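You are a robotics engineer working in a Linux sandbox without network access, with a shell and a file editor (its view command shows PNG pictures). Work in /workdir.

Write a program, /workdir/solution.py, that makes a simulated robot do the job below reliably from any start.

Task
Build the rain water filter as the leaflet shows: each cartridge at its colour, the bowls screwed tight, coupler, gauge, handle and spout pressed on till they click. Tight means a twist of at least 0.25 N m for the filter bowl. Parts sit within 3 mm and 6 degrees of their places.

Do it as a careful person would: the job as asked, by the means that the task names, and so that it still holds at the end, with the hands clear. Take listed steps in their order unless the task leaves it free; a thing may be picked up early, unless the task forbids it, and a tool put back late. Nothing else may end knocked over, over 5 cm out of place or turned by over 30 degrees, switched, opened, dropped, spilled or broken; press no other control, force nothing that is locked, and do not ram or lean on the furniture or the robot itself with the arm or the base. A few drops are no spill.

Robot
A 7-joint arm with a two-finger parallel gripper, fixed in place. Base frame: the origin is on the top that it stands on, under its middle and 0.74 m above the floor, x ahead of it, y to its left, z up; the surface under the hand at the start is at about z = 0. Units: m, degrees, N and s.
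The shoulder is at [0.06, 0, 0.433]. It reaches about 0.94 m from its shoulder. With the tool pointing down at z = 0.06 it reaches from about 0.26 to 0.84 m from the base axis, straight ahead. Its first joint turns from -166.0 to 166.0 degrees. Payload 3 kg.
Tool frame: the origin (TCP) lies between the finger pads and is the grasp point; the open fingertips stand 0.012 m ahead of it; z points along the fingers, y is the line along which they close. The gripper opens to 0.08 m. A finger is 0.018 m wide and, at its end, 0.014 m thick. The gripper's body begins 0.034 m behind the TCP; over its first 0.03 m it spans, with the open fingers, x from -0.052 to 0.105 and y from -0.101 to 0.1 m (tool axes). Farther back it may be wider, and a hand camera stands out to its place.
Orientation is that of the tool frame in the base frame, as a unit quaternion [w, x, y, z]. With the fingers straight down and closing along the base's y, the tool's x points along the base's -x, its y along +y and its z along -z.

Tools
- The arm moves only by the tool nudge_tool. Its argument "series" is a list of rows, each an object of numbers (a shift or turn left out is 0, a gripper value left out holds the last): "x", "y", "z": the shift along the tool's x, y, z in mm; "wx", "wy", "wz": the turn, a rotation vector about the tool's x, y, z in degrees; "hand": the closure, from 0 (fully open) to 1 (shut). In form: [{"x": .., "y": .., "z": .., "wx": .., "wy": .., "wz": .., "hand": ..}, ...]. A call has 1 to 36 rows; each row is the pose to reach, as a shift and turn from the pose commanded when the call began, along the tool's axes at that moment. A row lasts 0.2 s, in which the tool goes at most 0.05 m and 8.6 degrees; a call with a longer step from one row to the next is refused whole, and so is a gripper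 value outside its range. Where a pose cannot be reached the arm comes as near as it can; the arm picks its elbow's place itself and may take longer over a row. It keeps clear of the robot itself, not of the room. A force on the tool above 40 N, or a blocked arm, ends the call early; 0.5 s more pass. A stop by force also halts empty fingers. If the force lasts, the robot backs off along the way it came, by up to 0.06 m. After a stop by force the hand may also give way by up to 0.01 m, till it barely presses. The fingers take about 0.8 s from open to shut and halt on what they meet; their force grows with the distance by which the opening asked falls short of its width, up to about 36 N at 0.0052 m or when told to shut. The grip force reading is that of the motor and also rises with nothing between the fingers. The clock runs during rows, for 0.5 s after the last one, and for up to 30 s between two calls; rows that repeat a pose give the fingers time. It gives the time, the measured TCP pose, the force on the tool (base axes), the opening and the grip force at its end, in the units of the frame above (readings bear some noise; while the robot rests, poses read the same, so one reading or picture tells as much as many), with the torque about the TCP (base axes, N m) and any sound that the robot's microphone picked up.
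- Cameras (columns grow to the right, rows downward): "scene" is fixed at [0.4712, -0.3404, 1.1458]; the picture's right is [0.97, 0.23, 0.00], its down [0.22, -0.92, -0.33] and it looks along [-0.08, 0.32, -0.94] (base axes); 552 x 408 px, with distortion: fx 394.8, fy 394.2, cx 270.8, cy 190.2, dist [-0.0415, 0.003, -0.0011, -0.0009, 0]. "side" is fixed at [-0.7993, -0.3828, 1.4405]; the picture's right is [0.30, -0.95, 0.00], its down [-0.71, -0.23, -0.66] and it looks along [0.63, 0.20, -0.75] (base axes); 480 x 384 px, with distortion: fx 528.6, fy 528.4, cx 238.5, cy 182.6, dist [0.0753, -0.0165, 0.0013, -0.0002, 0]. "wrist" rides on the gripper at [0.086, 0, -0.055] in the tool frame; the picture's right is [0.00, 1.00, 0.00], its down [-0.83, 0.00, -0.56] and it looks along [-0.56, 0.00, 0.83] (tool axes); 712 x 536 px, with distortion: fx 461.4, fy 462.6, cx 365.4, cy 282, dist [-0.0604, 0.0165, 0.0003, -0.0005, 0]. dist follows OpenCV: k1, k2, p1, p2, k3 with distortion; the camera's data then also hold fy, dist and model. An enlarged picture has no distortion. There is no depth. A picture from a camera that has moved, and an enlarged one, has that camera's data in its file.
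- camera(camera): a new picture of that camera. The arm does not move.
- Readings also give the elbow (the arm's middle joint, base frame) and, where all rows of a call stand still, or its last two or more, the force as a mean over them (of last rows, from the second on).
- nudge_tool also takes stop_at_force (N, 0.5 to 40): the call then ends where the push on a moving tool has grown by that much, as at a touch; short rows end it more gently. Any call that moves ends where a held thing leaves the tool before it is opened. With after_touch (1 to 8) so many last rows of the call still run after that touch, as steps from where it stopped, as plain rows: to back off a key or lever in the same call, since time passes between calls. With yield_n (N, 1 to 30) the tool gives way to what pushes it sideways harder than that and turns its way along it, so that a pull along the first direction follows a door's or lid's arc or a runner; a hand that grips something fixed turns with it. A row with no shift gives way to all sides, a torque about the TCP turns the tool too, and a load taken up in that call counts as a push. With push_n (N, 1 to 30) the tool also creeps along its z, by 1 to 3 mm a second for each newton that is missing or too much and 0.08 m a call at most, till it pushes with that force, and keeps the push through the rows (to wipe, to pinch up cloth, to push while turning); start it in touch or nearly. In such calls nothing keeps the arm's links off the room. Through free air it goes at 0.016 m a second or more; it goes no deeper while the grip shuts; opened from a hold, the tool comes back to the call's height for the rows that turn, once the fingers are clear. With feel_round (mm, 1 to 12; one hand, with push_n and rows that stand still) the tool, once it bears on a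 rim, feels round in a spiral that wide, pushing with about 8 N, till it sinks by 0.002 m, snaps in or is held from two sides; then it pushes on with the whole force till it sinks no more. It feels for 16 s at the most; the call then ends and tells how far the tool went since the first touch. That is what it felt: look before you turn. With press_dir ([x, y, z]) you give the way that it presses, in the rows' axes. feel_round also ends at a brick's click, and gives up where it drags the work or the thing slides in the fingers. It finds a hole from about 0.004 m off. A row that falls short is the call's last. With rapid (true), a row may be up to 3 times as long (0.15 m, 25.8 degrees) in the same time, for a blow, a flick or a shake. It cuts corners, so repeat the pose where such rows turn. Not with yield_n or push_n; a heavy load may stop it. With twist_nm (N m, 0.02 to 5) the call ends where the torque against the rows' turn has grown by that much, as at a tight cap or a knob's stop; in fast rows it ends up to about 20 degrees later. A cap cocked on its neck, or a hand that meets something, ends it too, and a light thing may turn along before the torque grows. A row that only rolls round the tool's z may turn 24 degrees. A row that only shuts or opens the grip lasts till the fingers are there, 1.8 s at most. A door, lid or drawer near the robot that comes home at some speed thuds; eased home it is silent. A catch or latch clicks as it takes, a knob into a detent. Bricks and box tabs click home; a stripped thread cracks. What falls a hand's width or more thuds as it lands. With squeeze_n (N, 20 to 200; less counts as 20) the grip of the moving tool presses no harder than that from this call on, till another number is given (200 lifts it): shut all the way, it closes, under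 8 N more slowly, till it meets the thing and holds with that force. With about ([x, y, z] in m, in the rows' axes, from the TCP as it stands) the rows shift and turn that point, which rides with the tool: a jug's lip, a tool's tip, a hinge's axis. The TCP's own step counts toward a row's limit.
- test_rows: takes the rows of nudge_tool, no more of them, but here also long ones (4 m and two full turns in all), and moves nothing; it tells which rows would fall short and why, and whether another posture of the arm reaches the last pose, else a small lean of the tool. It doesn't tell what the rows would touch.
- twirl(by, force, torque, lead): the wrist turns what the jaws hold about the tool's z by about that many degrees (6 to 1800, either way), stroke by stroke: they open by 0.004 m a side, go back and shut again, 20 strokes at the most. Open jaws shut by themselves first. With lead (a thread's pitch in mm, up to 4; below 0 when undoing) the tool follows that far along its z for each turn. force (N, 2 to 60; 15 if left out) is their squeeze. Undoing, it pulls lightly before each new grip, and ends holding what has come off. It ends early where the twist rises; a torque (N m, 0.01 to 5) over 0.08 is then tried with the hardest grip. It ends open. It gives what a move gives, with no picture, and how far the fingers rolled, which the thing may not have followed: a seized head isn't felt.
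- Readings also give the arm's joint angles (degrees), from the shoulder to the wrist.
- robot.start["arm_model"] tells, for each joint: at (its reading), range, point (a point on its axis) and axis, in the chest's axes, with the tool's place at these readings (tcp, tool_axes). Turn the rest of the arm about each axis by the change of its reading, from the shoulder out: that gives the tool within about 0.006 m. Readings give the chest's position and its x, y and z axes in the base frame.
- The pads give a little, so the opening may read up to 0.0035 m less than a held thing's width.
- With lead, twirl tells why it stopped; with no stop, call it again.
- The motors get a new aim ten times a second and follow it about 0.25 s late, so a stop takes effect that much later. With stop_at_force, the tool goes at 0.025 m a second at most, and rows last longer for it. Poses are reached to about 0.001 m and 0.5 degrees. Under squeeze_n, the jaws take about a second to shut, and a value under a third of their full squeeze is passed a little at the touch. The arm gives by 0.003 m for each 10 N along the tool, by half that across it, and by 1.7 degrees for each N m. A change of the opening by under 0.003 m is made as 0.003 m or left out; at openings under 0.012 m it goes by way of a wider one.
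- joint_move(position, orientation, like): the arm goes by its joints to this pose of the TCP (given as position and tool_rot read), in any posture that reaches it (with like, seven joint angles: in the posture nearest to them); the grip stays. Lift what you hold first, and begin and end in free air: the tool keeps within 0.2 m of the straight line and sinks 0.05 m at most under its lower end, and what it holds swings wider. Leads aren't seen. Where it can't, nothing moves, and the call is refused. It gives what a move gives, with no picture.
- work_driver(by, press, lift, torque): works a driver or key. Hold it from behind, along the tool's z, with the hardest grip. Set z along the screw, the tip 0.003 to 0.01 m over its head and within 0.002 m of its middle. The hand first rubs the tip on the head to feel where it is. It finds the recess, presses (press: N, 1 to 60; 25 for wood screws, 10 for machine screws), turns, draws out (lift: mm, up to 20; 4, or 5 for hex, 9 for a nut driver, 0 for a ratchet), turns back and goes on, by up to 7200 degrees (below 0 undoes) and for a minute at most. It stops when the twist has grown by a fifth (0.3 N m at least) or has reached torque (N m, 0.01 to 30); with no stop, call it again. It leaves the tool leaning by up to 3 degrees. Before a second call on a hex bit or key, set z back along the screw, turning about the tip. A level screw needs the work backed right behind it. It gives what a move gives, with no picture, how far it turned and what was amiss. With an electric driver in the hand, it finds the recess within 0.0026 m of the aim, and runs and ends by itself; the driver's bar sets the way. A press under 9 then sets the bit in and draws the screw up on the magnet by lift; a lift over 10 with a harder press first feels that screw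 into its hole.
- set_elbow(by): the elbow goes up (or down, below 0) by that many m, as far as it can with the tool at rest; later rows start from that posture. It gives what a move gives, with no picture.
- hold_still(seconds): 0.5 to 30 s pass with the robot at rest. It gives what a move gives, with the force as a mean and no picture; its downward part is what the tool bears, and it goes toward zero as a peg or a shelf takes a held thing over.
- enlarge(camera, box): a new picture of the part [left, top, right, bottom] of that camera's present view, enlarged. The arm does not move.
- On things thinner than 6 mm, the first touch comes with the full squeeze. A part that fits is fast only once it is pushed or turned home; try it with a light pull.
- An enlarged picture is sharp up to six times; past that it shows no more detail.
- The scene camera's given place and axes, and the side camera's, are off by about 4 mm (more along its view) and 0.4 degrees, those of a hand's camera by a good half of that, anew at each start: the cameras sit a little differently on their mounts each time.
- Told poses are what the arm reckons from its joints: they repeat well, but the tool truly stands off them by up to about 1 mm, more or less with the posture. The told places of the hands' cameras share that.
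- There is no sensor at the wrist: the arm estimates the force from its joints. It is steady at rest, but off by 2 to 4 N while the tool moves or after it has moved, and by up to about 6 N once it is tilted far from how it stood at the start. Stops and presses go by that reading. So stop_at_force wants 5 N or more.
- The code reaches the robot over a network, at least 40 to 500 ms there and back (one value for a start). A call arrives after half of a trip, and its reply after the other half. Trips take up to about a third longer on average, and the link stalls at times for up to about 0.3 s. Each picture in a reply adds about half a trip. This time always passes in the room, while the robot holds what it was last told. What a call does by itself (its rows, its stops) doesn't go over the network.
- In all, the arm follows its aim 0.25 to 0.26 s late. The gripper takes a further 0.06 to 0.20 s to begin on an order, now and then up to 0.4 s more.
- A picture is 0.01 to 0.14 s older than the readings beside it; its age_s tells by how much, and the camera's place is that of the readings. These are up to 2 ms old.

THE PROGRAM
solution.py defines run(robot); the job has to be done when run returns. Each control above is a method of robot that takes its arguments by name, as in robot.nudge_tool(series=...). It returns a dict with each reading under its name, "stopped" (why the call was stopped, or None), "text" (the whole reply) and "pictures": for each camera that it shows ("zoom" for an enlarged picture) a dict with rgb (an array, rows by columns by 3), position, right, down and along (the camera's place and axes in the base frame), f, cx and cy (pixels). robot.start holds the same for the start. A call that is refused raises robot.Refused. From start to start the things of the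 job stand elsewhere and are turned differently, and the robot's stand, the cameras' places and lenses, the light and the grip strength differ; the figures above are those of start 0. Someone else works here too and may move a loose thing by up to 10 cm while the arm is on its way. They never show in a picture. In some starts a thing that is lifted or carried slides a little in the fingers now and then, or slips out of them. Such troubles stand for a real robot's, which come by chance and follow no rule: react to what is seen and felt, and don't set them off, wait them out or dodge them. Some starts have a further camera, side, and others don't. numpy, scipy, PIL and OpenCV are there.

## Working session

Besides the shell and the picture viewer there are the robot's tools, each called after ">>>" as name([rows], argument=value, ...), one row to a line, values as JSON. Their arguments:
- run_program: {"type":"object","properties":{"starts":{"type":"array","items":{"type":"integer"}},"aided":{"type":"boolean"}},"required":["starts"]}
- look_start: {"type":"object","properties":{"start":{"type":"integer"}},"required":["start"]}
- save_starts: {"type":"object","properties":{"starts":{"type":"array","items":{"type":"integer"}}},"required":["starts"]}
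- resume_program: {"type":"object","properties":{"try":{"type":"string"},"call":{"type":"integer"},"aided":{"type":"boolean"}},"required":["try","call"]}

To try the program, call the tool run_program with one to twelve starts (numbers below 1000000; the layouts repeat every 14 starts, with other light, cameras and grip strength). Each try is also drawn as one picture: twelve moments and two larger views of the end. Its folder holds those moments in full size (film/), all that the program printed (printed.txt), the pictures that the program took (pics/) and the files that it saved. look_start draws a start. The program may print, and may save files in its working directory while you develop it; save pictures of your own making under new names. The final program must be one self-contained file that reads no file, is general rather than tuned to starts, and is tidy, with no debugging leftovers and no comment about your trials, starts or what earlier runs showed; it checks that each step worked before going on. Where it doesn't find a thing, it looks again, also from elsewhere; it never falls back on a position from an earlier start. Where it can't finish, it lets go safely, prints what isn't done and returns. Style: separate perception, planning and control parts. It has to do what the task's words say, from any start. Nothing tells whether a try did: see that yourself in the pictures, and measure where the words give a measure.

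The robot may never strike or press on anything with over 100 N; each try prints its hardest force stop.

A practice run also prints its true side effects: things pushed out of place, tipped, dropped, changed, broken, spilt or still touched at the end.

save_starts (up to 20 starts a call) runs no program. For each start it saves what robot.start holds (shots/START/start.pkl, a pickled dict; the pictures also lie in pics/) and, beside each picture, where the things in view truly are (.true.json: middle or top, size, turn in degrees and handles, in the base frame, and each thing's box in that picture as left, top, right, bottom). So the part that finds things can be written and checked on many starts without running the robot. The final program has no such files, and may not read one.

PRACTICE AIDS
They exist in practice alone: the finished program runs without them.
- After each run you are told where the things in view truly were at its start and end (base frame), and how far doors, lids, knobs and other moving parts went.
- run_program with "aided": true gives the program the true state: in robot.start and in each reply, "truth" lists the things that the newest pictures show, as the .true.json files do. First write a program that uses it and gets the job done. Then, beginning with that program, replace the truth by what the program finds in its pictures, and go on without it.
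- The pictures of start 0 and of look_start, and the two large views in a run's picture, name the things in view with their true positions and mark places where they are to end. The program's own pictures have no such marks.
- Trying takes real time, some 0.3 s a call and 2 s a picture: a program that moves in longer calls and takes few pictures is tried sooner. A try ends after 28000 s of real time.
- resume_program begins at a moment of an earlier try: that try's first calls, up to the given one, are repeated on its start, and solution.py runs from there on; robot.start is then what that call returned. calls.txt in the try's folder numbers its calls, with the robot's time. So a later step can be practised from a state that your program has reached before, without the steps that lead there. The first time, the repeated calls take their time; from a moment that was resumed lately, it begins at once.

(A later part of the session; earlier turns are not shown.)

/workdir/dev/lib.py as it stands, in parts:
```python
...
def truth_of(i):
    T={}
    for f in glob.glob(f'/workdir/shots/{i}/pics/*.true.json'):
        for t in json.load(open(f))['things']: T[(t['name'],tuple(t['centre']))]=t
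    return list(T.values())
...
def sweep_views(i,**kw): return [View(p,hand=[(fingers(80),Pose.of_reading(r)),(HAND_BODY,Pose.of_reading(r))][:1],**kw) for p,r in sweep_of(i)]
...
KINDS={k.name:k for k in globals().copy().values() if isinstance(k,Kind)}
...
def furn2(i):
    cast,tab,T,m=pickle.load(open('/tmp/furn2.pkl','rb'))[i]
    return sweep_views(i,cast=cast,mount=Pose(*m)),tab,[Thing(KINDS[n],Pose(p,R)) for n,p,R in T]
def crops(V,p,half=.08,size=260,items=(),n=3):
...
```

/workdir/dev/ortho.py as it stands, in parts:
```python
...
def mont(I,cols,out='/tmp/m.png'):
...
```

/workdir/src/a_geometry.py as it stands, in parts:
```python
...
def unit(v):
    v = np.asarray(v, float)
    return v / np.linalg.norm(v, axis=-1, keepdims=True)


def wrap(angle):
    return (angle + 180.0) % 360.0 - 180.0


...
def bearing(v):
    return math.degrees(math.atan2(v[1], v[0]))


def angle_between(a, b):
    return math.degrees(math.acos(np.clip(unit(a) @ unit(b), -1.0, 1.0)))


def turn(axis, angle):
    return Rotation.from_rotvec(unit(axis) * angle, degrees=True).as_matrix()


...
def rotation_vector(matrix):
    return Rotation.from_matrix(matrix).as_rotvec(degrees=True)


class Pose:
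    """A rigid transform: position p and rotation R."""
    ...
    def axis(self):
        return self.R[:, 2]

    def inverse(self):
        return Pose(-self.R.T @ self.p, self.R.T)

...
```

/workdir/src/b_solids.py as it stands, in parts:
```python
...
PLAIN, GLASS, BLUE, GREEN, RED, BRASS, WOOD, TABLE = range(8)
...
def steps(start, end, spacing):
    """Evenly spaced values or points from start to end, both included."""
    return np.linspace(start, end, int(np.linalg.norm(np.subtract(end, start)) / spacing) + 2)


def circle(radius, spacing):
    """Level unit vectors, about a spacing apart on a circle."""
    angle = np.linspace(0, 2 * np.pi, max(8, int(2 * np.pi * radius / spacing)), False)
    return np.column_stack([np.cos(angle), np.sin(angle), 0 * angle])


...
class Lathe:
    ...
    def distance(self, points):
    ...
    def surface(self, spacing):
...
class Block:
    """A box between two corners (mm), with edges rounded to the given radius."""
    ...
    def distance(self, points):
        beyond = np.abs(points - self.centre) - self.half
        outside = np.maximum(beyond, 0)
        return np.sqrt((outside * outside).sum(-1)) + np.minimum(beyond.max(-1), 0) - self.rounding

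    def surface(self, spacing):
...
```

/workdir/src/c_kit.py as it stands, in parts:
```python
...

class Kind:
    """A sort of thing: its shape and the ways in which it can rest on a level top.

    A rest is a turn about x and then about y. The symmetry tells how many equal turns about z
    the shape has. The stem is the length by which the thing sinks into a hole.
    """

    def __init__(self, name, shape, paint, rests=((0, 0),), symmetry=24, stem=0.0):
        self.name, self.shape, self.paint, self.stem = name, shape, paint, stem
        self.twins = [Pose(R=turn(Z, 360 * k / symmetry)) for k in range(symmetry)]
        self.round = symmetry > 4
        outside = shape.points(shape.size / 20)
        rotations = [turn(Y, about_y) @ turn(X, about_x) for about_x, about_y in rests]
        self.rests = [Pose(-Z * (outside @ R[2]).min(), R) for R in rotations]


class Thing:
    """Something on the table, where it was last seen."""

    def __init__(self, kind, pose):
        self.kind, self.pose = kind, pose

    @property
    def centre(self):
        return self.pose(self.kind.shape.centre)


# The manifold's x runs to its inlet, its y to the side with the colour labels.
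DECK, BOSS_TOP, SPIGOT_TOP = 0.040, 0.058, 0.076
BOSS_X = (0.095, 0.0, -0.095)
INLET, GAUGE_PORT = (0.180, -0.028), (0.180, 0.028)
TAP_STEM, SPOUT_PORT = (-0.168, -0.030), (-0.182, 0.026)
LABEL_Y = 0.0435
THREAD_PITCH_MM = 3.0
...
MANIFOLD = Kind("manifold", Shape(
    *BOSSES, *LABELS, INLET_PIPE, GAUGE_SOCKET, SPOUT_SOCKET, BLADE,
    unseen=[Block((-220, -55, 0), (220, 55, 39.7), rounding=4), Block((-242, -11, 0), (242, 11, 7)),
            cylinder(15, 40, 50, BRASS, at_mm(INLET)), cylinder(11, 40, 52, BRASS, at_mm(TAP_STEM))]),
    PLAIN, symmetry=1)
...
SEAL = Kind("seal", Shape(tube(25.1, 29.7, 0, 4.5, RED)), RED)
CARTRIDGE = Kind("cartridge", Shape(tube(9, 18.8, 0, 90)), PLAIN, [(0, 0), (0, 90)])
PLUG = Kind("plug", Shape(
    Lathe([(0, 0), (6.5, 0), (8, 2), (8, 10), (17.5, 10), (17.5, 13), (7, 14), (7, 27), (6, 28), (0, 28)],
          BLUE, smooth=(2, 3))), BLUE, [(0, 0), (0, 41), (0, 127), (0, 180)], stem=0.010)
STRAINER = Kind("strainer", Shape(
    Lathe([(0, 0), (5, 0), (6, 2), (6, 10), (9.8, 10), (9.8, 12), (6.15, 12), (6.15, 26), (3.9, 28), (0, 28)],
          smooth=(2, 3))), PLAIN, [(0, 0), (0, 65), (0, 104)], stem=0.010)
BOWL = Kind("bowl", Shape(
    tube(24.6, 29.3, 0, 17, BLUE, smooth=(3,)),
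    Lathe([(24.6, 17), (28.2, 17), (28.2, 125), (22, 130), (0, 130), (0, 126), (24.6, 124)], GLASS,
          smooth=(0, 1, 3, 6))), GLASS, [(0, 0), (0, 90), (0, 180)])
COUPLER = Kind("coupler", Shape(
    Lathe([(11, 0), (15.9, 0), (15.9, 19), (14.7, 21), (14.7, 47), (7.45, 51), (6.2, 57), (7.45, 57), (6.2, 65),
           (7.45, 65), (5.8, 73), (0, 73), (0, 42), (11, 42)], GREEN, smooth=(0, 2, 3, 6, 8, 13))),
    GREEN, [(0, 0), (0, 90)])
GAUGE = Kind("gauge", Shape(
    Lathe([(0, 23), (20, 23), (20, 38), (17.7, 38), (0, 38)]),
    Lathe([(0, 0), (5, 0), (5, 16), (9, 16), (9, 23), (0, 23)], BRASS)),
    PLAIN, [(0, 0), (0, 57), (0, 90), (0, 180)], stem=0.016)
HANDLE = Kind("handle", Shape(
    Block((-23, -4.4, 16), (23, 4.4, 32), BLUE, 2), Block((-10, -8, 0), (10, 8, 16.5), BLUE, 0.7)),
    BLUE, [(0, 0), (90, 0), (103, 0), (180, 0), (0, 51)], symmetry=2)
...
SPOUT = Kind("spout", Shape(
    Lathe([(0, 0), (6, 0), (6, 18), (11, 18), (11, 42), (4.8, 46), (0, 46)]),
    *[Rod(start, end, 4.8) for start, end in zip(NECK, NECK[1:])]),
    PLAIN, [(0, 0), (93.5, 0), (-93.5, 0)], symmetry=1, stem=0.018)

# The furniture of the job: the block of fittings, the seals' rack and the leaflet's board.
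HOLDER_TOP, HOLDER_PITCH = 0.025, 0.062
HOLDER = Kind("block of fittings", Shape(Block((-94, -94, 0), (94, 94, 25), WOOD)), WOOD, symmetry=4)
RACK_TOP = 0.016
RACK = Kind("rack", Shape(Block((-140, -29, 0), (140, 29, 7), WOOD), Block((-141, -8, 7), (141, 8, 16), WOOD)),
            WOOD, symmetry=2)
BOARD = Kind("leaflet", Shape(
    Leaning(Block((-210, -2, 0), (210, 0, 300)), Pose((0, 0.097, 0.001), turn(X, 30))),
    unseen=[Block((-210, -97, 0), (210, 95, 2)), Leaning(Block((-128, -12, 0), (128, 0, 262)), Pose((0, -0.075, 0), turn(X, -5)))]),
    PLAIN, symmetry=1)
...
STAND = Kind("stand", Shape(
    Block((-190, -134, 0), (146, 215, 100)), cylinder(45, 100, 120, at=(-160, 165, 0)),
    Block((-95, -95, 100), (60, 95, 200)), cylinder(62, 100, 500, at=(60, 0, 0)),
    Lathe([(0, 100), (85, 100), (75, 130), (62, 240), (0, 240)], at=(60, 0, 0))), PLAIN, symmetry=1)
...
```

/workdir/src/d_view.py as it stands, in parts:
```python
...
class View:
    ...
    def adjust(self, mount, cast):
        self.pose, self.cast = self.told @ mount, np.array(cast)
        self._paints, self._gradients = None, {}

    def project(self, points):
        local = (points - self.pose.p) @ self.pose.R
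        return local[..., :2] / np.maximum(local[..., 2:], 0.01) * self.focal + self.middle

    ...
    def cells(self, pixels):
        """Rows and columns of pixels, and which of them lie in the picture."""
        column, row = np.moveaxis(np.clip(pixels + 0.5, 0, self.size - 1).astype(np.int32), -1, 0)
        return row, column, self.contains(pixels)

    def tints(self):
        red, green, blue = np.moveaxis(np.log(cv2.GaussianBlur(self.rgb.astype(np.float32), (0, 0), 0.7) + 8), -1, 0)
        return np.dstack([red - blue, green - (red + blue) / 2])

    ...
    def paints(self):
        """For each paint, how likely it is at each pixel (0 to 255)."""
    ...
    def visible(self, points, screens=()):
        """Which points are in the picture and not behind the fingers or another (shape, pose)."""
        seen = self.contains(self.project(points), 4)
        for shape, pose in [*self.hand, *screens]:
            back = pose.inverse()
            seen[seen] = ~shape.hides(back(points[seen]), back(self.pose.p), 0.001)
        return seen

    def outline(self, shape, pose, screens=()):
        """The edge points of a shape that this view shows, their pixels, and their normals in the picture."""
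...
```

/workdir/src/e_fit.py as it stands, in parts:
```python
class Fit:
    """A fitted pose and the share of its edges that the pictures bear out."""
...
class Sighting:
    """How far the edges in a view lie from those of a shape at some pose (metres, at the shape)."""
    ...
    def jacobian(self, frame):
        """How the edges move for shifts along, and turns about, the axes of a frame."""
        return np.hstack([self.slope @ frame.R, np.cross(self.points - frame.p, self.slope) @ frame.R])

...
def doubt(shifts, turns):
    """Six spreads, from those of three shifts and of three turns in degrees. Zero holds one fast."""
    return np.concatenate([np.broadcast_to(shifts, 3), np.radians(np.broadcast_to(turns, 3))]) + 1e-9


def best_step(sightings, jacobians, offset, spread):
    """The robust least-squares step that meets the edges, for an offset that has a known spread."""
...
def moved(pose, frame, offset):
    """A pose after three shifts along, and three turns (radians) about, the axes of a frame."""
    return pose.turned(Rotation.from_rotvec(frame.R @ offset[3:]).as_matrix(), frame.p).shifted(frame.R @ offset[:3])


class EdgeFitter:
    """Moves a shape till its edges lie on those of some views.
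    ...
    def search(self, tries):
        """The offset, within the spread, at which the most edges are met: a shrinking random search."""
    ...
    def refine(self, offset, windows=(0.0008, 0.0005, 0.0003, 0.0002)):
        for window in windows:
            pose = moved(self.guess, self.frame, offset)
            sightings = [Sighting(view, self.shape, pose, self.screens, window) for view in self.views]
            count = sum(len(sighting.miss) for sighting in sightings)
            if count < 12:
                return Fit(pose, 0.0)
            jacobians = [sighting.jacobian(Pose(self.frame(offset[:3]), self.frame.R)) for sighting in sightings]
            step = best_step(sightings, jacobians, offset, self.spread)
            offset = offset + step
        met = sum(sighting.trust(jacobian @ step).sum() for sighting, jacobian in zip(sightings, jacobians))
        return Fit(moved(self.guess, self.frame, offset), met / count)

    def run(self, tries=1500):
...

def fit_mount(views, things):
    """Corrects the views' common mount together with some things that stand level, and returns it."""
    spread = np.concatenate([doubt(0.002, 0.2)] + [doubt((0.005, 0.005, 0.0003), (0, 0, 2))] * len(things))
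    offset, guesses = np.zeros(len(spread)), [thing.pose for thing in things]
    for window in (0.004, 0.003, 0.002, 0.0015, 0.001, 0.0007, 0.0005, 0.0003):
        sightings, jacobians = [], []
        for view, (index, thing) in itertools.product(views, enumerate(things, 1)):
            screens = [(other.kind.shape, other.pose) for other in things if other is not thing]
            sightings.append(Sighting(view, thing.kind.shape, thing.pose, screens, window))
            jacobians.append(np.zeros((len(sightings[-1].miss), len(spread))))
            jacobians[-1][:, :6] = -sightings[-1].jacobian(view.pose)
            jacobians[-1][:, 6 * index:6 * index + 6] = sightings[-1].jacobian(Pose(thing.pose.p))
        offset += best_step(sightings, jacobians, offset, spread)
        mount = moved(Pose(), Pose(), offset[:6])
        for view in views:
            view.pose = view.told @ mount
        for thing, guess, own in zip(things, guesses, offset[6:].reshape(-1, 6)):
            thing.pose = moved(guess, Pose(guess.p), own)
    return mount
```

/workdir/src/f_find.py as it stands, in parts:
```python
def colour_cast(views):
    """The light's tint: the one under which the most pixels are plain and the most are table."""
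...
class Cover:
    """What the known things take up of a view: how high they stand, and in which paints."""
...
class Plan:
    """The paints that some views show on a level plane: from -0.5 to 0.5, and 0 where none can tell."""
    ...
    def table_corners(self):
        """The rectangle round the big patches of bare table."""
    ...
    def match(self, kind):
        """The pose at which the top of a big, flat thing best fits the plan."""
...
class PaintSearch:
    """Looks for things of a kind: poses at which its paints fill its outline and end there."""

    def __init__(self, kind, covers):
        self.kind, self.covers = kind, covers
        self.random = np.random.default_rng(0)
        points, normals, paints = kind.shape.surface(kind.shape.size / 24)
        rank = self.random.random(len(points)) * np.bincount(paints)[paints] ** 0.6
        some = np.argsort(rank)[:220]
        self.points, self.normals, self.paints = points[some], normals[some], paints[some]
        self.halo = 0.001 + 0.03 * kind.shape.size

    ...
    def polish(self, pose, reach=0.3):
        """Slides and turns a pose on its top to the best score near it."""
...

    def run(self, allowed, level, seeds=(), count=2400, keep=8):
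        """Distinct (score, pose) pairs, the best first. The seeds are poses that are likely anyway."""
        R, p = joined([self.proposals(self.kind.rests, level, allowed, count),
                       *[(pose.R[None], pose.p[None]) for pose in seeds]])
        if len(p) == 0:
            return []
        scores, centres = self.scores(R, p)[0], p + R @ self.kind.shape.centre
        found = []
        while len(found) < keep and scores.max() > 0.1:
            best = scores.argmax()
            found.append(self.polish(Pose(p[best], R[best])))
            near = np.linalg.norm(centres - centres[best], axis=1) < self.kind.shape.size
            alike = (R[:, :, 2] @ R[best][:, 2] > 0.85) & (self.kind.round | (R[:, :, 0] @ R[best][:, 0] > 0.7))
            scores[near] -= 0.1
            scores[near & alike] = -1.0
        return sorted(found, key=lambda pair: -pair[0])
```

View /tmp/m.png

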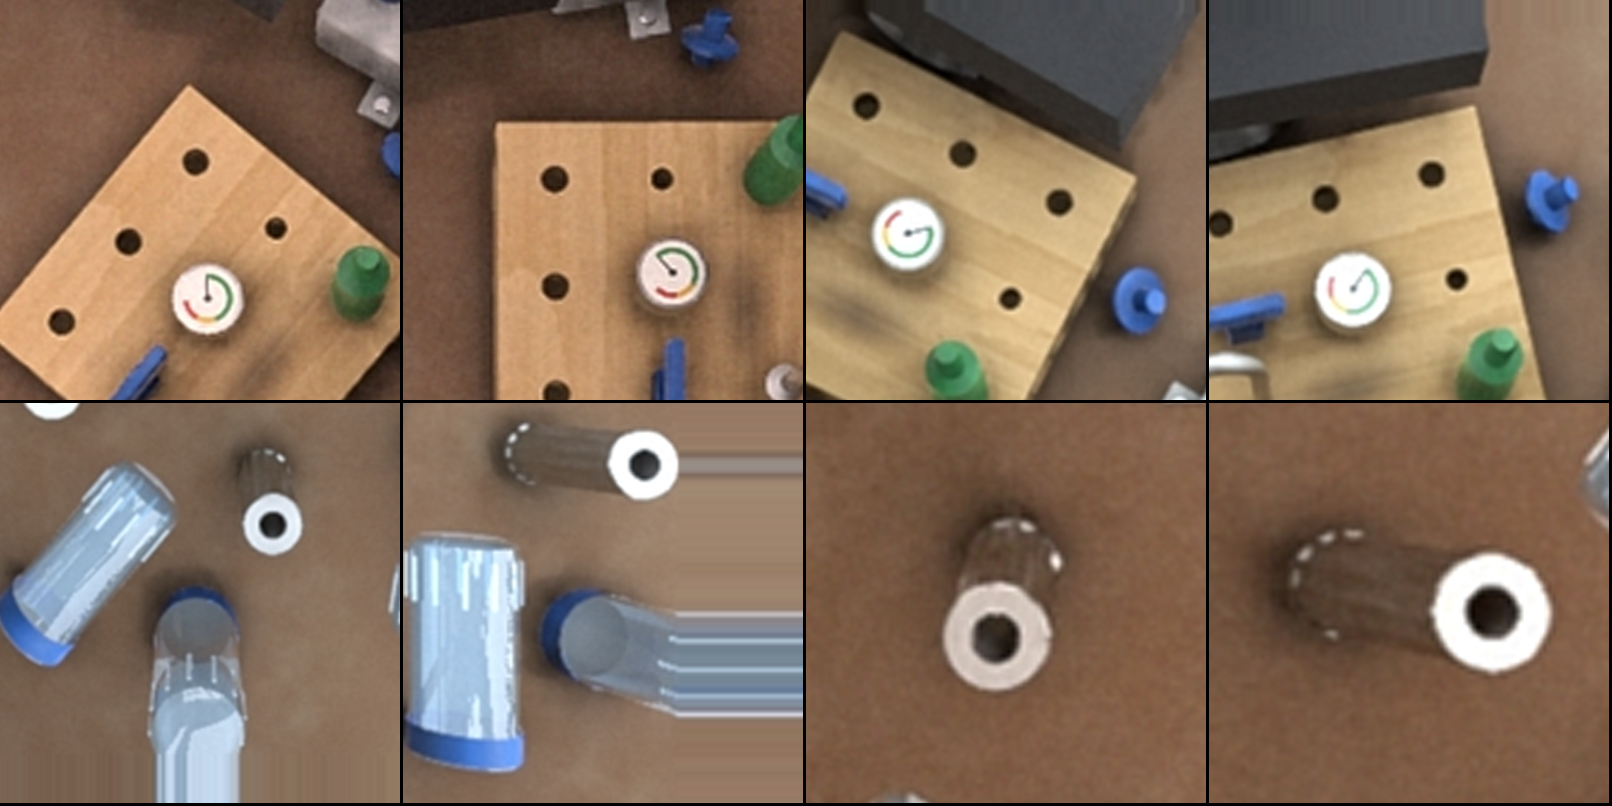

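```bash
cd /workdir; python3 - <<'E'
s=open('src/c_kit.py').read()
old=s[s.index('class Kind:'):s.index('# The manifold\'s x runs')]
new='''class Kind:
    """A sort of thing: its shape and the ways in which it can rest on a level top.

    A rest is a turn about x and then about y, the usual one first. The symmetry tells in how many
    turns about z the thing is the same. The stem is the length by which it sinks into a hole.
    """

    def __init__(self, name, shape, paint, rests=((0, 0),), symmetry=24, stem=0.0):
        self.name, self.shape, self.paint, self.stem = name, shape, paint, stem
        self.twins = [Pose(R=turn(Z, 360 * k / symmetry)) for k in range(symmetry)]
        self.round = all(isinstance(solid, Lathe) for solid in shape.solids)
        outside = shape.points(shape.size / 20)
        rotations = [turn(Y, about_y) @ turn(X, about_x) for about_x, about_y in rests]
        self.rests = [Pose(-Z * (outside @ R[2]).min(), R) for R in rotations]


class Thing:
    """Something on the table, where it was last seen. A part that is built in is fixed."""

    def __init__(self, kind, pose, fixed=False):
        self.kind, self.pose, self.fixed = kind, pose, fixed

    @property
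    def centre(self):
        return self.pose(self.kind.shape.centre)

    @property
    def body(self):
        return self.kind.shape, self.pose


'''
s=s.replace(old,new)
s=s.replace("PLAIN, [(0, 0), (0, 57), (0, 90), (0, 180)], stem=0.016)","PLAIN, [(0, 57), (0, 90), (0, 180), (0, 0)], symmetry=1, stem=0.016)")
s=s.replace("PLAIN, [(0, 0), (93.5, 0), (-93.5, 0)], symmetry=1, stem=0.018)","PLAIN, [(93.5, 0), (-93.5, 0)], symmetry=1, stem=0.018)")
s=s.replace("# The furniture of the job:","PARTS = {BOWL: 3, SEAL: 3, COUPLER: 1, PLUG: 3, CARTRIDGE: 3, GAUGE: 1, HANDLE: 1, SPOUT: 1, STRAINER: 1}\n\n# The furniture of the job:")
open('src/c_kit.py','w').write(s)
s=open('src/e_fit.py').read()
s=s.replace("screens = [(other.kind.shape, other.pose) for other in things if other is not thing]","screens = [other.body for other in things if other is not thing]")
s=s.replace("Sighting(view, thing.kind.shape, thing.pose, screens, window)","Sighting(view, *thing.body, screens, window)")
open('src/e_fit.py','w').write(s)
s=open('src/f_find.py').read()
s=s.replace('''    def __init__(self, kind, covers):
        self.kind, self.covers = kind, covers
        self.random = np.random.default_rng(0)
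''','''    def __init__(self, kind, covers, random):
        self.kind, self.covers, self.random = kind, covers, random
''')
open('src/f_find.py','w').write(s)
E
cat > src/g_scene.py <<'E'
def brightness(view, points):
    """The log brightness of those points that a view shows."""
    rows, columns, _ = view.cells(view.project(points[view.visible(points)]))
    return np.log(view.rgb[rows, columns].mean(-1) + 8.0)


def dial_turned(view, pose):
    """The gauge's pose, turned about its axis as the red and the green arc of its dial show."""
    out = circle(1.0, 0.02)
    ring = np.concatenate([out * radius + 0.038 * Z for radius in np.arange(0.010, 0.016, 0.0005)])
    rows, columns, _ = view.cells(view.project(pose(ring)))
    green = view.tints()[rows, columns, 1] - view.cast[1]
    arc = bearing(unit(np.clip(green, 0.05, 0.15) @ ring - 0.05 * ring.sum(0)))
    return pose @ Pose(R=turn(Z, arc - GREEN_ARC))


class Scene:
    """What is known of the table and of the things on it."""

    FURNITURE = {MANIFOLD: DECK, HOLDER: HOLDER_TOP, RACK: 0.01, BOARD: 0.002}
    SURE, LIKELY = 0.5, 0.38  # shares of edges that are met

    def __init__(self):
        self.things, self.table = [Thing(STAND, Pose(), fixed=True)], None
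        self.random = np.random.default_rng(0)

    def of(self, kind):
        return [thing for thing in self.things if thing.kind is kind]

    @property
    def manifold(self):
        return self.of(MANIFOLD)[0]

    def missing(self):
        return [kind for kind, count in PARTS.items() if len(self.of(kind)) < count]

    def covers(self, views, but=None):
        return [Cover(view, [thing for thing in self.things if thing is not but], self.table) for view in views]

    def screens(self, point, but=None):
        """The bodies that may hide something at a point."""
        return [thing.body for thing in self.things if thing is not but
                and np.linalg.norm(thing.centre - point) < thing.kind.shape.size + 0.15]

    def level(self, points):
        """The height of the top that things at these points would rest on."""
        heights = np.zeros(len(points))
        for kind, top in ((RACK, RACK_TOP), (HOLDER, HOLDER_TOP), (MANIFOLD, DECK)):
            for thing in self.of(kind):
                heights[(np.abs(thing.pose.inverse()(points)) < kind.shape.bounds[1])[:, :2].all(1)] = top
        return heights

    def holes(self, kind):
        """The upright poses that the block of fittings offers a part."""
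        return [holder.pose @ Pose((HOLDER_PITCH * x, HOLDER_PITCH * y, HOLDER_TOP - kind.stem), turn(Z, yaw))
                for holder in self.of(HOLDER) for x, y in itertools.product((-1, 0, 1), repeat=2)
                for yaw in range(0, 1 if kind.round else 360, 15)]

    def find_furniture(self, views):
        """Finds the table and the big things, and brings the views into line with them."""
        if self.table is None:
            self.table = Plan(self.covers(views), 0.0).table_corners()
        self.things = [thing for thing in self.things if thing.fixed or thing.kind in PARTS]
        for kind, height in self.FURNITURE.items():
            if not self.of(kind):
                score, pose = Plan(self.covers(views), height).match(kind)
                spread = doubt(np.array([0.025, 0.025, 0]) * kind.shape.size, (0, 0, 2))
                fit = max((EdgeFitter(views, kind.shape, pose @ Pose(R=turn(Z, yaw)), spread).run(800)
                           for yaw in (0, 180)), key=lambda fit: fit.support)
                if score > 0.3 and fit.support > 0.25:
                    self.things.append(Thing(kind, fit.pose))
        fit_mount(views, [thing for thing in self.things if thing.kind in self.FURNITURE])
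        return all(map(self.of, self.FURNITURE))

    def candidates(self, views, kind, allowed, known=None, keep=12):
        """Fits of a kind that the views suggest, the best first. A known thing is one that is looked for anew."""
        seeds = self.holes(kind) + ([known.pose] if known else [])
        seeds = [pose for pose in seeds if allowed(pose(kind.shape.centre)[None], 0.0)[0]]
        found = []
        for score, pose in PaintSearch(kind, self.covers(views, known), self.random).run(allowed, self.level, seeds, keep):
            if score > 0.25:
                found.append((score, self.fit_resting(views, kind, pose, known)))
        found.sort(key=lambda pair: -pair[1].support - 0.5 * pair[0] - 0.1 * (pair[1].pose.axis[2] > 0.99))
        return [fit for _, fit in found if fit.support > self.LIKELY]

    def fit_resting(self, views, kind, pose, known=None, tries=200):
        spread = doubt((0.002, 0.002, 0.0005), (0.5, 0.5, 4) if abs(pose.axis[2]) < 0.99 else (0, 0, 4 * (not kind.round)))
        return EdgeFitter(views, kind.shape, pose, spread, screens=self.screens(pose.p, known)).run(tries)

    def overlaps(self, kind, pose, but=None):
        points = pose(kind.shape.points(kind.shape.size / 6))
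        return any((shape.distance(other.inverse()(points)) < -0.003).mean() > 0.03 or
                   (shape is kind.shape and np.linalg.norm(other(shape.centre) - pose(shape.centre)) < 0.02)
                   for shape, other in self.screens(pose.p, but) if shape is not HOLDER.shape)

    def find_parts(self, views):
        """Adds the missing parts that the views show: first the plain cases, then the doubtful ones."""
        for least in (self.SURE, self.SURE, self.LIKELY):
            for kind in self.missing():
                for fit in self.candidates(views, kind, lambda points, slack: np.hypot(*points.T[:2]) < 1.1):
                    if kind in self.missing() and fit.support > least and not self.overlaps(kind, fit.pose):
                        self.things.append(Thing(kind, fit.pose))

    def shade(self, views, thing):
        """How bright the side of a cartridge is, against the table about it."""
        points, normals, _ = thing.kind.shape.surface(0.004)
        side = normals[:, :2] @ np.ones(2) != 0
        side &= (points * normals).sum(1) > 0.015
        points, normals = thing.pose(points[side]), normals[side] @ thing.pose.R.T
        shades = []
        for view in views:
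            own = brightness(view, points[(unit(view.pose.p - points) * normals).sum(1) > 0.15])
            table = np.log(view.rgb[view.paints[TABLE] > 150].mean(-1) + 8.0)
            if len(own) and len(table):
                shades += list(own - np.median(table))
        return np.median(shades) if shades else 0.0

    def label_shades(self, views):
        """How bright the colour label at each boss is, against the deck beside it."""
        patch = np.array([(x, y, DECK) for x in steps(-0.016, 0.016, 0.004) for y in (-0.002, 0.0, 0.002)])
        shades = []
        for x in BOSS_X:
            pairs = [[brightness(view, self.manifold.pose(patch + (x + shift, LABEL_Y, 0))) for shift in (0, 0.047)]
                     for view in views]
            shades.append(np.median([np.median(label) - np.median(deck) for label, deck in pairs if len(label) and len(deck)]))
        return shades


E
sed -i 's/def run(self, allowed, level, seeds=(), count=2400, keep=8):/def run(self, allowed, level, seeds, keep, count=2400):/' src/f_find.py
sed -i 's/^LABEL_Y = 0.0435/LABEL_Y = 0.0435\nGREEN_ARC = 0.0/' src/c_kit.py
cat > /tmp/t3.py <<'E'
exec(open('/workdir/dev/lib.py').read())
NAMES={'seal':'bowl seal','cartridge':'cartridge','plug':'plug','strainer':'strainer','bowl':'filter bowl','coupler':'coupler','gauge':'gauge','handle':'handle','spout':'spout'}
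for i in map(int,sys.argv[1:]):
    V=sweep_views(i); TR=truth_of(i); t=time.time(); cast=colour_cast(V)
    for v in V: v.adjust(Pose(),cast)
    S=Scene(); ok=S.find_furniture(V); t1=time.time(); S.find_parts(V); s=''; H=S.of(HOLDER)[0].pose
    for th in S.things[5:]:
        k=th.kind; p=th.pose; c=th.centre; tr=[x for x in TR if x['name'].endswith(NAMES[k.name])]
        d=min(tr,key=lambda x:np.linalg.norm(x['centre']-c)) if tr else None
        e=np.linalg.norm(d['centre']-c)*1000 if d else -1; dt=angle_between(p.axis,Z)-d['tilt'] if d else 0
        if k is SPOUT: e=np.linalg.norm(np.abs(H.inverse()(p.p))-[.062,.062,.007])*1000; dt=angle_between(p.axis,Z)
        if e>4 or e<0 or abs(dt)>5: s+=' %s(%.0f,%d)'%(k.name,e,dt)
        if k is CARTRIDGE: s+=' %s=%.2f'%(d['name'][:3],S.shade(V,th))
        if k is GAUGE: s+=' dial %s'%[round(wrap(bearing(dial_turned(v,p).R[:,0])-d['yaw'])) for v in V if v.visible(c[None])[0]]
    print(i,ok,[k.name for k in S.missing()],s,np.round(S.label_shades(V),2),'%.1f+%.1f'%(t1-t,time.time()-t1))
    pickle.dump((S.table,[(t.kind.name,t.pose.p,t.pose.R) for t in S.things]),open(f'/workdir/dev/scene{i}.pkl','wb'))
E
(python3 /tmp/t3.py 0 1 2 3 4 5 6 > /tmp/a.txt & python3 /tmp/t3.py 7 8 9 10 11 12 > /tmp/b.txt; wait; cat /tmp/a.txt /tmp/b.txt) 2>&1
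```

```text
0 True []  sed=0.41 car=-1.07 mes=-0.32 dial [134, 136, 142] [-0.24  0.07 -1.15] 11.5+10.0
1 True []  bowl(4,0) bowl(6,1) cartridge(4,0) sed=0.46 car=-1.15 cartridge(4,0) mes=-0.15 dial [137, 143, 141] bowl(4,0) [-0.26  0.14 -1.2 ] 9.9+9.6
2 True []  coupler(4,0) plug(6,180) sed=0.43 car=-0.97 mes=-0.27 dial [141, 137, 136] handle(4,0) strainer(4,0) plug(5,126) [-0.36  0.11 -1.24] 9.9+13.0
3 True []  plug(4,0) plug(4,0) sed=0.47 car=-0.93 mes=-0.34 dial [131, 135, 140] [-0.41  0.12 -1.14] 9.7+8.8
4 True []  bowl(4,0) plug(6,180) plug(5,180) sed=0.41 car=-1.11 mes=-0.23 dial [137, 140, 141] [-0.24  0.13 -1.15] 9.7+11.1
5 True []  bowl(5,0) bowl(4,0) bowl(6,0) seal(5,0) seal(5,0) cartridge(5,0) sed=0.37 car=-0.87 cartridge(5,0) mes=-0.19 dial [142, 135, 137] strainer(-1,0) [-0.2   0.01 -1.09] 9.8+10.8
6 True []  bowl(6,0) bowl(5,0) plug(4,180) plug(2,180) sed=0.54 car=-1.02 mes=-0.24 dial [139, 140, 138] strainer(507,-65) bowl(4,0) plug(4,180) [-0.24  0.1  -1.12] 9.6+10.9
7 True []  plug(4,180) sed=0.51 car=-0.91 mes=-0.29 dial [138, 132, 138] [-0.34  0.1  -1.23] 11.1+12.3
8 True []  bowl(6,0) bowl(4,0) bowl(4,0) seal(4,0) plug(5,180) cartridge(5,0) sed=0.44 car=-0.90 cartridge(5,0) mes=-0.25 dial [142, 136, 133] strainer(846,0) [-0.24  0.11 -1.15] 10.1+9.6
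9 True []  sed=0.13 car=-0.87 mes=-0.21 dial [138, 135, 134] [-0.32  0.12 -1.2 ] 10.1+8.9
10 True []  bowl(9,0) bowl(6,0) seal(4,0) seal(5,0) seal(6,0) cartridge(6,0) sed=0.36 cartridge(6,0) car=-1.02 cartridge(7,0) mes=-0.23 dial [146, 142, 139] bowl(7,0) [-0.22  0.04 -1.11] 9.4+11.2
11 True []  bowl(5,0) bowl(5,0) bowl(5,0) seal(4,0) plug(3,84) cartridge(5,0) sed=0.43 cartridge(5,0) car=-1.13 cartridge(4,0) mes=-0.29 dial [139, 135, 135, 139] [-0.26  0.16 -1.16] 9.5+9.0
12 True []  bowl(5,0) bowl(4,0) sed=0.40 car=-1.12 mes=-0.28 dial [137, 143, 143] [-0.24  0.15 -1.16] 9.7+8.3
```

```bash
cd /workdir; sed -i 's/^GREEN_ARC = 0.0/GREEN_ARC = 138.0  # where the green arc lies on the dial of the gauge/' src/c_kit.py
cat >> dev/lib.py <<'E'
def scene_of(i):
    tab,T=pickle.load(open(f'/workdir/dev/scene{i}.pkl','rb')); S=Scene(); S.table=tab; S.things=[Thing(KINDS[n],Pose(p,R),n in('stand','manifold')) for n,p,R in T]; return S
E
cat > /tmp/t2.py <<'E'
exec(open('/workdir/dev/lib.py').read())
I=[]
for i in (6,8,5):
    V,tab,T=furn2(i); S=scene_of(i); s=S.of(STRAINER)[0]; print(s.centre); I+=(crops(V,s.centre,.06,300,[s.body])+[np.zeros((300,300,3),np.uint8)]*2)[:2]
mont(I,6)
for i in (1,4,5,10,12):
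    V,tab,T=furn2(i)
    for sub in (T[1:2],T[2:3],T[3:4],T[4:5]):
        m=fit_mount(V,[Thing(t.kind,t.pose) for t in sub]); print(i,sub[0].kind.name[:5],(m.p*1000).round(1),rotation_vector(m.R).round(2),end=' | ')
    print()
E
python3 /tmp/t2.py
```

```text
[-0.2109 -0.0442  0.014 ]
[0.6455 0.5072 0.0141]
[ 0.0337 -0.3468  0.0138]
1 manif [1.5 0.1 1.1] [ 0.39 -0.1  -0.14] | 1 block [  2.2  -2.7 -12.3] [ 0.01 -0.17 -0.22] | 1 rack [ 1.7 -0.8  4.3] [ 0.19 -0.1  -0.14] | 1 leafl [ 0.8  3.3 10. ] [ 0.34  0.04 -0.08] | 
4 manif [-0.9  0.5  2.4] [ 0.01 -0.04  0.08] | 4 block [-1.3  6.   9. ] [0.08 0.   0.12] | 4 rack [-0.7 -0.4  0. ] [ 0.04 -0.07  0.06] | 4 leafl [-3.2  2.1  8. ] [0.04 0.28 0.25] | 
5 manif [-0.4  0.8 -3. ] [0.19 0.2  0.05] | 5 block [0.2 6.2 5.9] [ 0.15  0.11 -0.01] | 5 rack [-0.8 -1.  -1.5] [-0.02  0.26  0.07] | 5 leafl [-2.1  5.9  2.8] [0.37 0.46 0.16] | 
10 manif [-0.   0.  -4.5] [0.02 0.04 0.02] | 10 block [0.1 6.1 5. ] [-0.    0.03 -0.01] | 10 rack [-1.1  1.9  5. ] [-0.3   0.14  0.09] | 10 leafl [ -0.7  -8.3 -14.7] [-0.04  0.12  0.07] | 
12 manif [0.2 1.  2.7] [-0.02 -0.15  0.  ] | 12 block [-1.   7.9  9.2] [0.12 0.06 0.09] | 12 rack [-1.1 -1.9  2.2] [-0.21  0.04  0.11] | 12 leafl [-2.2  4.7  7.7] [0.15 0.21 0.16] | 
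```

View /tmp/m.png

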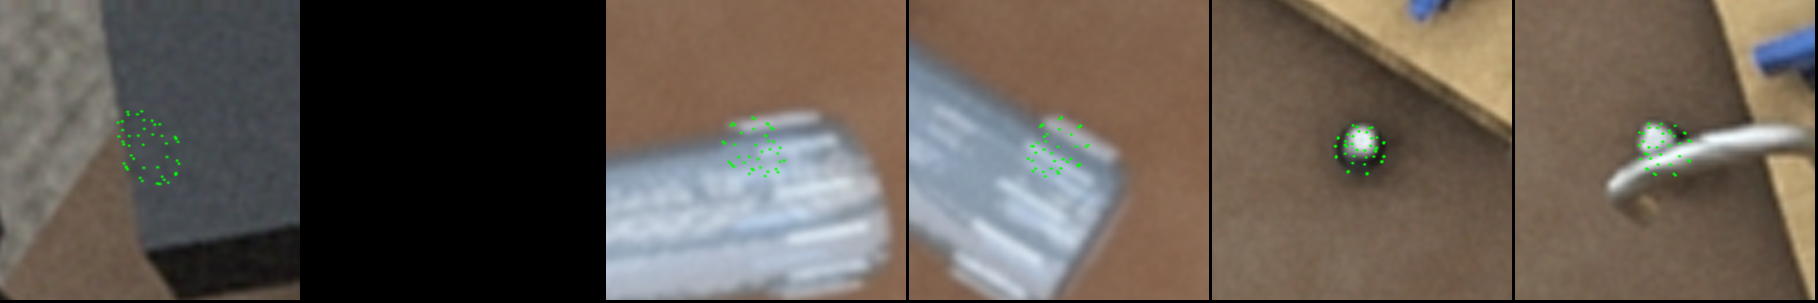

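```bash
cd /workdir; python3 - <<'E'
s=open('src/c_kit.py').read()
s=s.replace("Block((-94, -94, 0), (94, 94, 25), WOOD)","Block((-93, -93, 0), (93, 93, 25), WOOD)")
open('src/c_kit.py','w').write(s)
s=open('src/e_fit.py').read()
s=s.replace('''        return Fit(moved(self.guess, self.frame, offset), met / count)
''','''        unscreened = sum(len(view.outline(self.shape, pose)[0]) for view in self.views) if self.screens else 0
        return Fit(moved(self.guess, self.frame, offset), met / (max(count, 0.6 * unscreened) + 6))
''')
open('src/e_fit.py','w').write(s)
s=open('src/g_scene.py').read()
old=s[s.index("        found = []\n        for score, pose in PaintSearch"):s.index("    def fit_resting")]
new='''        search = PaintSearch(kind, self.covers(views, known), self.random)
        poses = [pose for score, pose in search.run(allowed, self.level, seeds, keep) if score > 0.25]
        for centre in [pose(kind.shape.centre) for pose in poses if kind is PLUG]:
            if all(pose.axis[2] < 0.99 or np.linalg.norm(pose(kind.shape.centre) - centre) > 0.01 for pose in poses):
                poses.append(search.polish(Pose([*centre[:2], *self.level(centre[None])]))[1])
        fits = [self.fit_resting(views, kind, pose, known) for pose in poses]
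        return sorted((fit for fit in fits if fit.support > self.LIKELY), key=lambda fit: -(
            fit.support + 0.5 * search.score(fit.pose)[0] + 0.1 * (fit.pose.axis[2] > 0.99)))

'''
s=s.replace(old,new)
s=s.replace("fit_mount(views, [thing for thing in self.things if thing.kind in self.FURNITURE])","fit_mount(views, self.of(MANIFOLD) + self.of(HOLDER) + self.of(RACK))")
open('src/g_scene.py','w').write(s)
E
(python3 /tmp/t3.py 0 1 2 3 4 5 6 > /tmp/a.txt & python3 /tmp/t3.py 7 8 9 10 11 12 > /tmp/b.txt; wait; cat /tmp/a.txt /tmp/b.txt) 2>&1 | sed 's/ [a-z]*=[-0-9.]*//g; s/dial \[[^]]*\]//'
```

```text
0 True []  bowl(4,1) bowl(5,0)  [-0.25  0.07 -1.15] 10.4+9.4
1 True []  bowl(14,0) bowl(12,0) bowl(18,0) seal(10,0) seal(11,0) seal(7,0) coupler(6,0) plug(7,0) plug(8,0) cartridge(13,0) cartridge(13,0) cartridge(10,0) handle(6,0) gauge(5,0)  strainer(7,0) plug(8,0) [-0.26  0.15 -1.19] 9.8+21.5
2 True ['plug']  bowl(7,0) bowl(8,1) seal(5,0) seal(5,0) seal(5,0) coupler(6,0) plug(5,0) plug(7,0) cartridge(6,0) cartridge(8,0) gauge(6,0)  handle(7,0) strainer(8,0) [-0.34  0.11 -1.22] 9.7+14.1
3 True []   [-0.41  0.12 -1.14] 9.7+8.8
4 True []  bowl(10,0) bowl(10,0) bowl(11,0) seal(7,0) seal(6,0) seal(6,0) coupler(5,0) plug(6,0) cartridge(9,0) cartridge(8,0) cartridge(9,0) gauge(4,0)  handle(5,0) strainer(7,0) [-0.24  0.14 -1.15] 9.1+15.0
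5 True []  bowl(13,0) bowl(11,0) bowl(14,0) seal(10,0) seal(7,0) seal(9,0) coupler(6,0) plug(5,0) plug(7,0) cartridge(12,0) cartridge(9,0) cartridge(11,0) gauge(5,0)  handle(6,0) strainer(-1,0) plug(8,0) [-0.2   0.01 -1.08] 9.5+15.5
6 True []  plug(4,180) plug(2,180) gauge(15,0)  spout(6,0) [-0.25  0.1  -1.12] 10.2+12.1
7 True []   [-0.34  0.1  -1.23] 10.5+13.0
8 True []  bowl(4,0) bowl(5,1) bowl(5,0) gauge(12,0)  [-0.24  0.11 -1.15] 9.3+9.3
9 True []  bowl(8,0) bowl(9,0) bowl(7,0) seal(4,0) seal(5,0) seal(7,0) coupler(4,0) plug(7,0) plug(5,0) plug(4,86) cartridge(7,0) cartridge(6,0) gauge(5,0)  strainer(5,0) cartridge(7,0) [-0.31  0.12 -1.21] 9.3+16.0
10 True []  bowl(14,0) bowl(16,0) seal(11,0) seal(10,0) seal(9,0) coupler(5,0) plug(6,0) plug(8,0) plug(4,0) cartridge(13,0) cartridge(12,0)  strainer(8,0) bowl(14,0) cartridge(14,0) [-0.22  0.04 -1.08] 9.3+14.1
11 True []  bowl(12,0) bowl(12,0) bowl(11,0) seal(7,0) seal(6,0) seal(9,0) plug(4,0) plug(6,-1) cartridge(13,0) cartridge(12,0) cartridge(11,0)  strainer(6,0) [-0.24  0.16 -1.16] 9.2+11.7
12 True []  bowl(4,1) gauge(14,0)  spout(6,0) [-0.24  0.15 -1.17] 9.2+8.9
```

```bash
cd /workdir; python3 - <<'E'
s=open('src/e_fit.py').read()
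old=s[s.index('def fit_mount'):]
new='''def fit_mount(views, things, spread):
    """Corrects the views' cameras alike, together with some things that stand level; returns the correction."""
    spread = np.concatenate([spread] + [doubt((0.005, 0.005, 0.0003), (0, 0, 2))] * len(things))
    offset, cameras, guesses = np.zeros(len(spread)), [view.pose for view in views], [thing.pose for thing in things]
    for window in (0.004, 0.003, 0.002, 0.0015, 0.001, 0.0007, 0.0005, 0.0003, 0.0002):
        sightings, jacobians = [], []
        for view, (index, thing) in itertools.product(views, enumerate(things, 1)):
            screens = [other.body for other in things if other is not thing]
            sightings.append(Sighting(view, *thing.body, screens, window))
            jacobians.append(np.zeros((len(sightings[-1].miss), len(spread))))
            jacobians[-1][:, :6] = -sightings[-1].jacobian(view.pose)
            jacobians[-1][:, 6 * index:6 * index + 6] = sightings[-1].jacobian(Pose(thing.pose.p))
        offset += best_step(sightings, jacobians, offset, spread)
        correction = moved(Pose(), Pose(), offset[:6])
        for view, camera in zip(views, cameras):
            view.pose = camera @ correction
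        for thing, guess, own in zip(things, guesses, offset[6:].reshape(-1, 6)):
            thing.pose = moved(guess, Pose(guess.p), own)
    return correction


'''
open('src/e_fit.py','w').write(s.replace(old,new))
s=open('src/g_scene.py').read()
s=s.replace("self.of(MANIFOLD) + self.of(HOLDER) + self.of(RACK))","[thing for thing in self.things if thing.kind in self.FURNITURE], doubt(0, (0.01, 0.2, 0.2)))")
open('src/g_scene.py','w').write(s)
E
(python3 /tmp/t3.py 0 1 2 3 4 5 6 > /tmp/a.txt & python3 /tmp/t3.py 7 8 9 10 11 12 > /tmp/b.txt; wait; cat /tmp/a.txt /tmp/b.txt) 2>&1 | sed 's/ [a-z]*=[-0-9.]*//g; s/dial \[[^]]*\]//'
```

```text
0 True []   [-0.24  0.07 -1.15] 10.7+8.7
1 True []  seal(10,0) seal(10,0) seal(10,0) coupler(8,0) plug(8,0) plug(8,180) plug(9,0) cartridge(11,0) cartridge(10,0) handle(7,0) strainer(7,0) bowl(13,1) bowl(11,0) bowl(14,0) cartridge(810,89) gauge(15,0)  [-0.26  0.15 -1.19] 10.5+17.7
2 True []  bowl(4,0) bowl(5,0) coupler(4,0)  handle(5,0) plug(7,0) spout(5,0) [-0.36  0.11 -1.23] 9.9+13.4
3 True ['seal']  bowl(8,0) bowl(10,0) bowl(7,0) coupler(5,0) plug(5,0) plug(7,0) plug(7,0) cartridge(5,0) cartridge(6,0) cartridge(5,0)  handle(6,0) strainer(5,0) seal(5,0) [-0.39  0.12 -1.14] 9.9+11.0
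4 True []  bowl(5,0) bowl(5,1)  spout(5,0) [-0.23  0.13 -1.15] 9.7+9.3
5 True []   spout(6,0) strainer(-1,0) [-0.2   0.01 -1.08] 9.9+9.1
6 True []  bowl(7,1) bowl(7,0) coupler(4,0)  handle(5,0) spout(5,0) bowl(6,0) [-0.26  0.1  -1.12] 9.3+12.4
7 True []  bowl(5,0)  [-0.33  0.1  -1.23] 11.0+12.5
8 True []  bowl(4,1) gauge(8,0)  [-0.25  0.11 -1.15] 10.4+11.3
9 True []  bowl(5,0) bowl(5,1)  spout(5,0) [-0.32  0.12 -1.2 ] 10.1+10.7
10 True []  seal(4,0) plug(6,85)  bowl(6,0) spout(4,0) [-0.22  0.04 -1.11] 9.2+11.6
11 True []  bowl(4,0)  spout(4,0) [-0.25  0.16 -1.16] 9.9+9.5
12 True []  bowl(4,0) spout(6,0)  [-0.23  0.15 -1.17] 9.7+10.4
```

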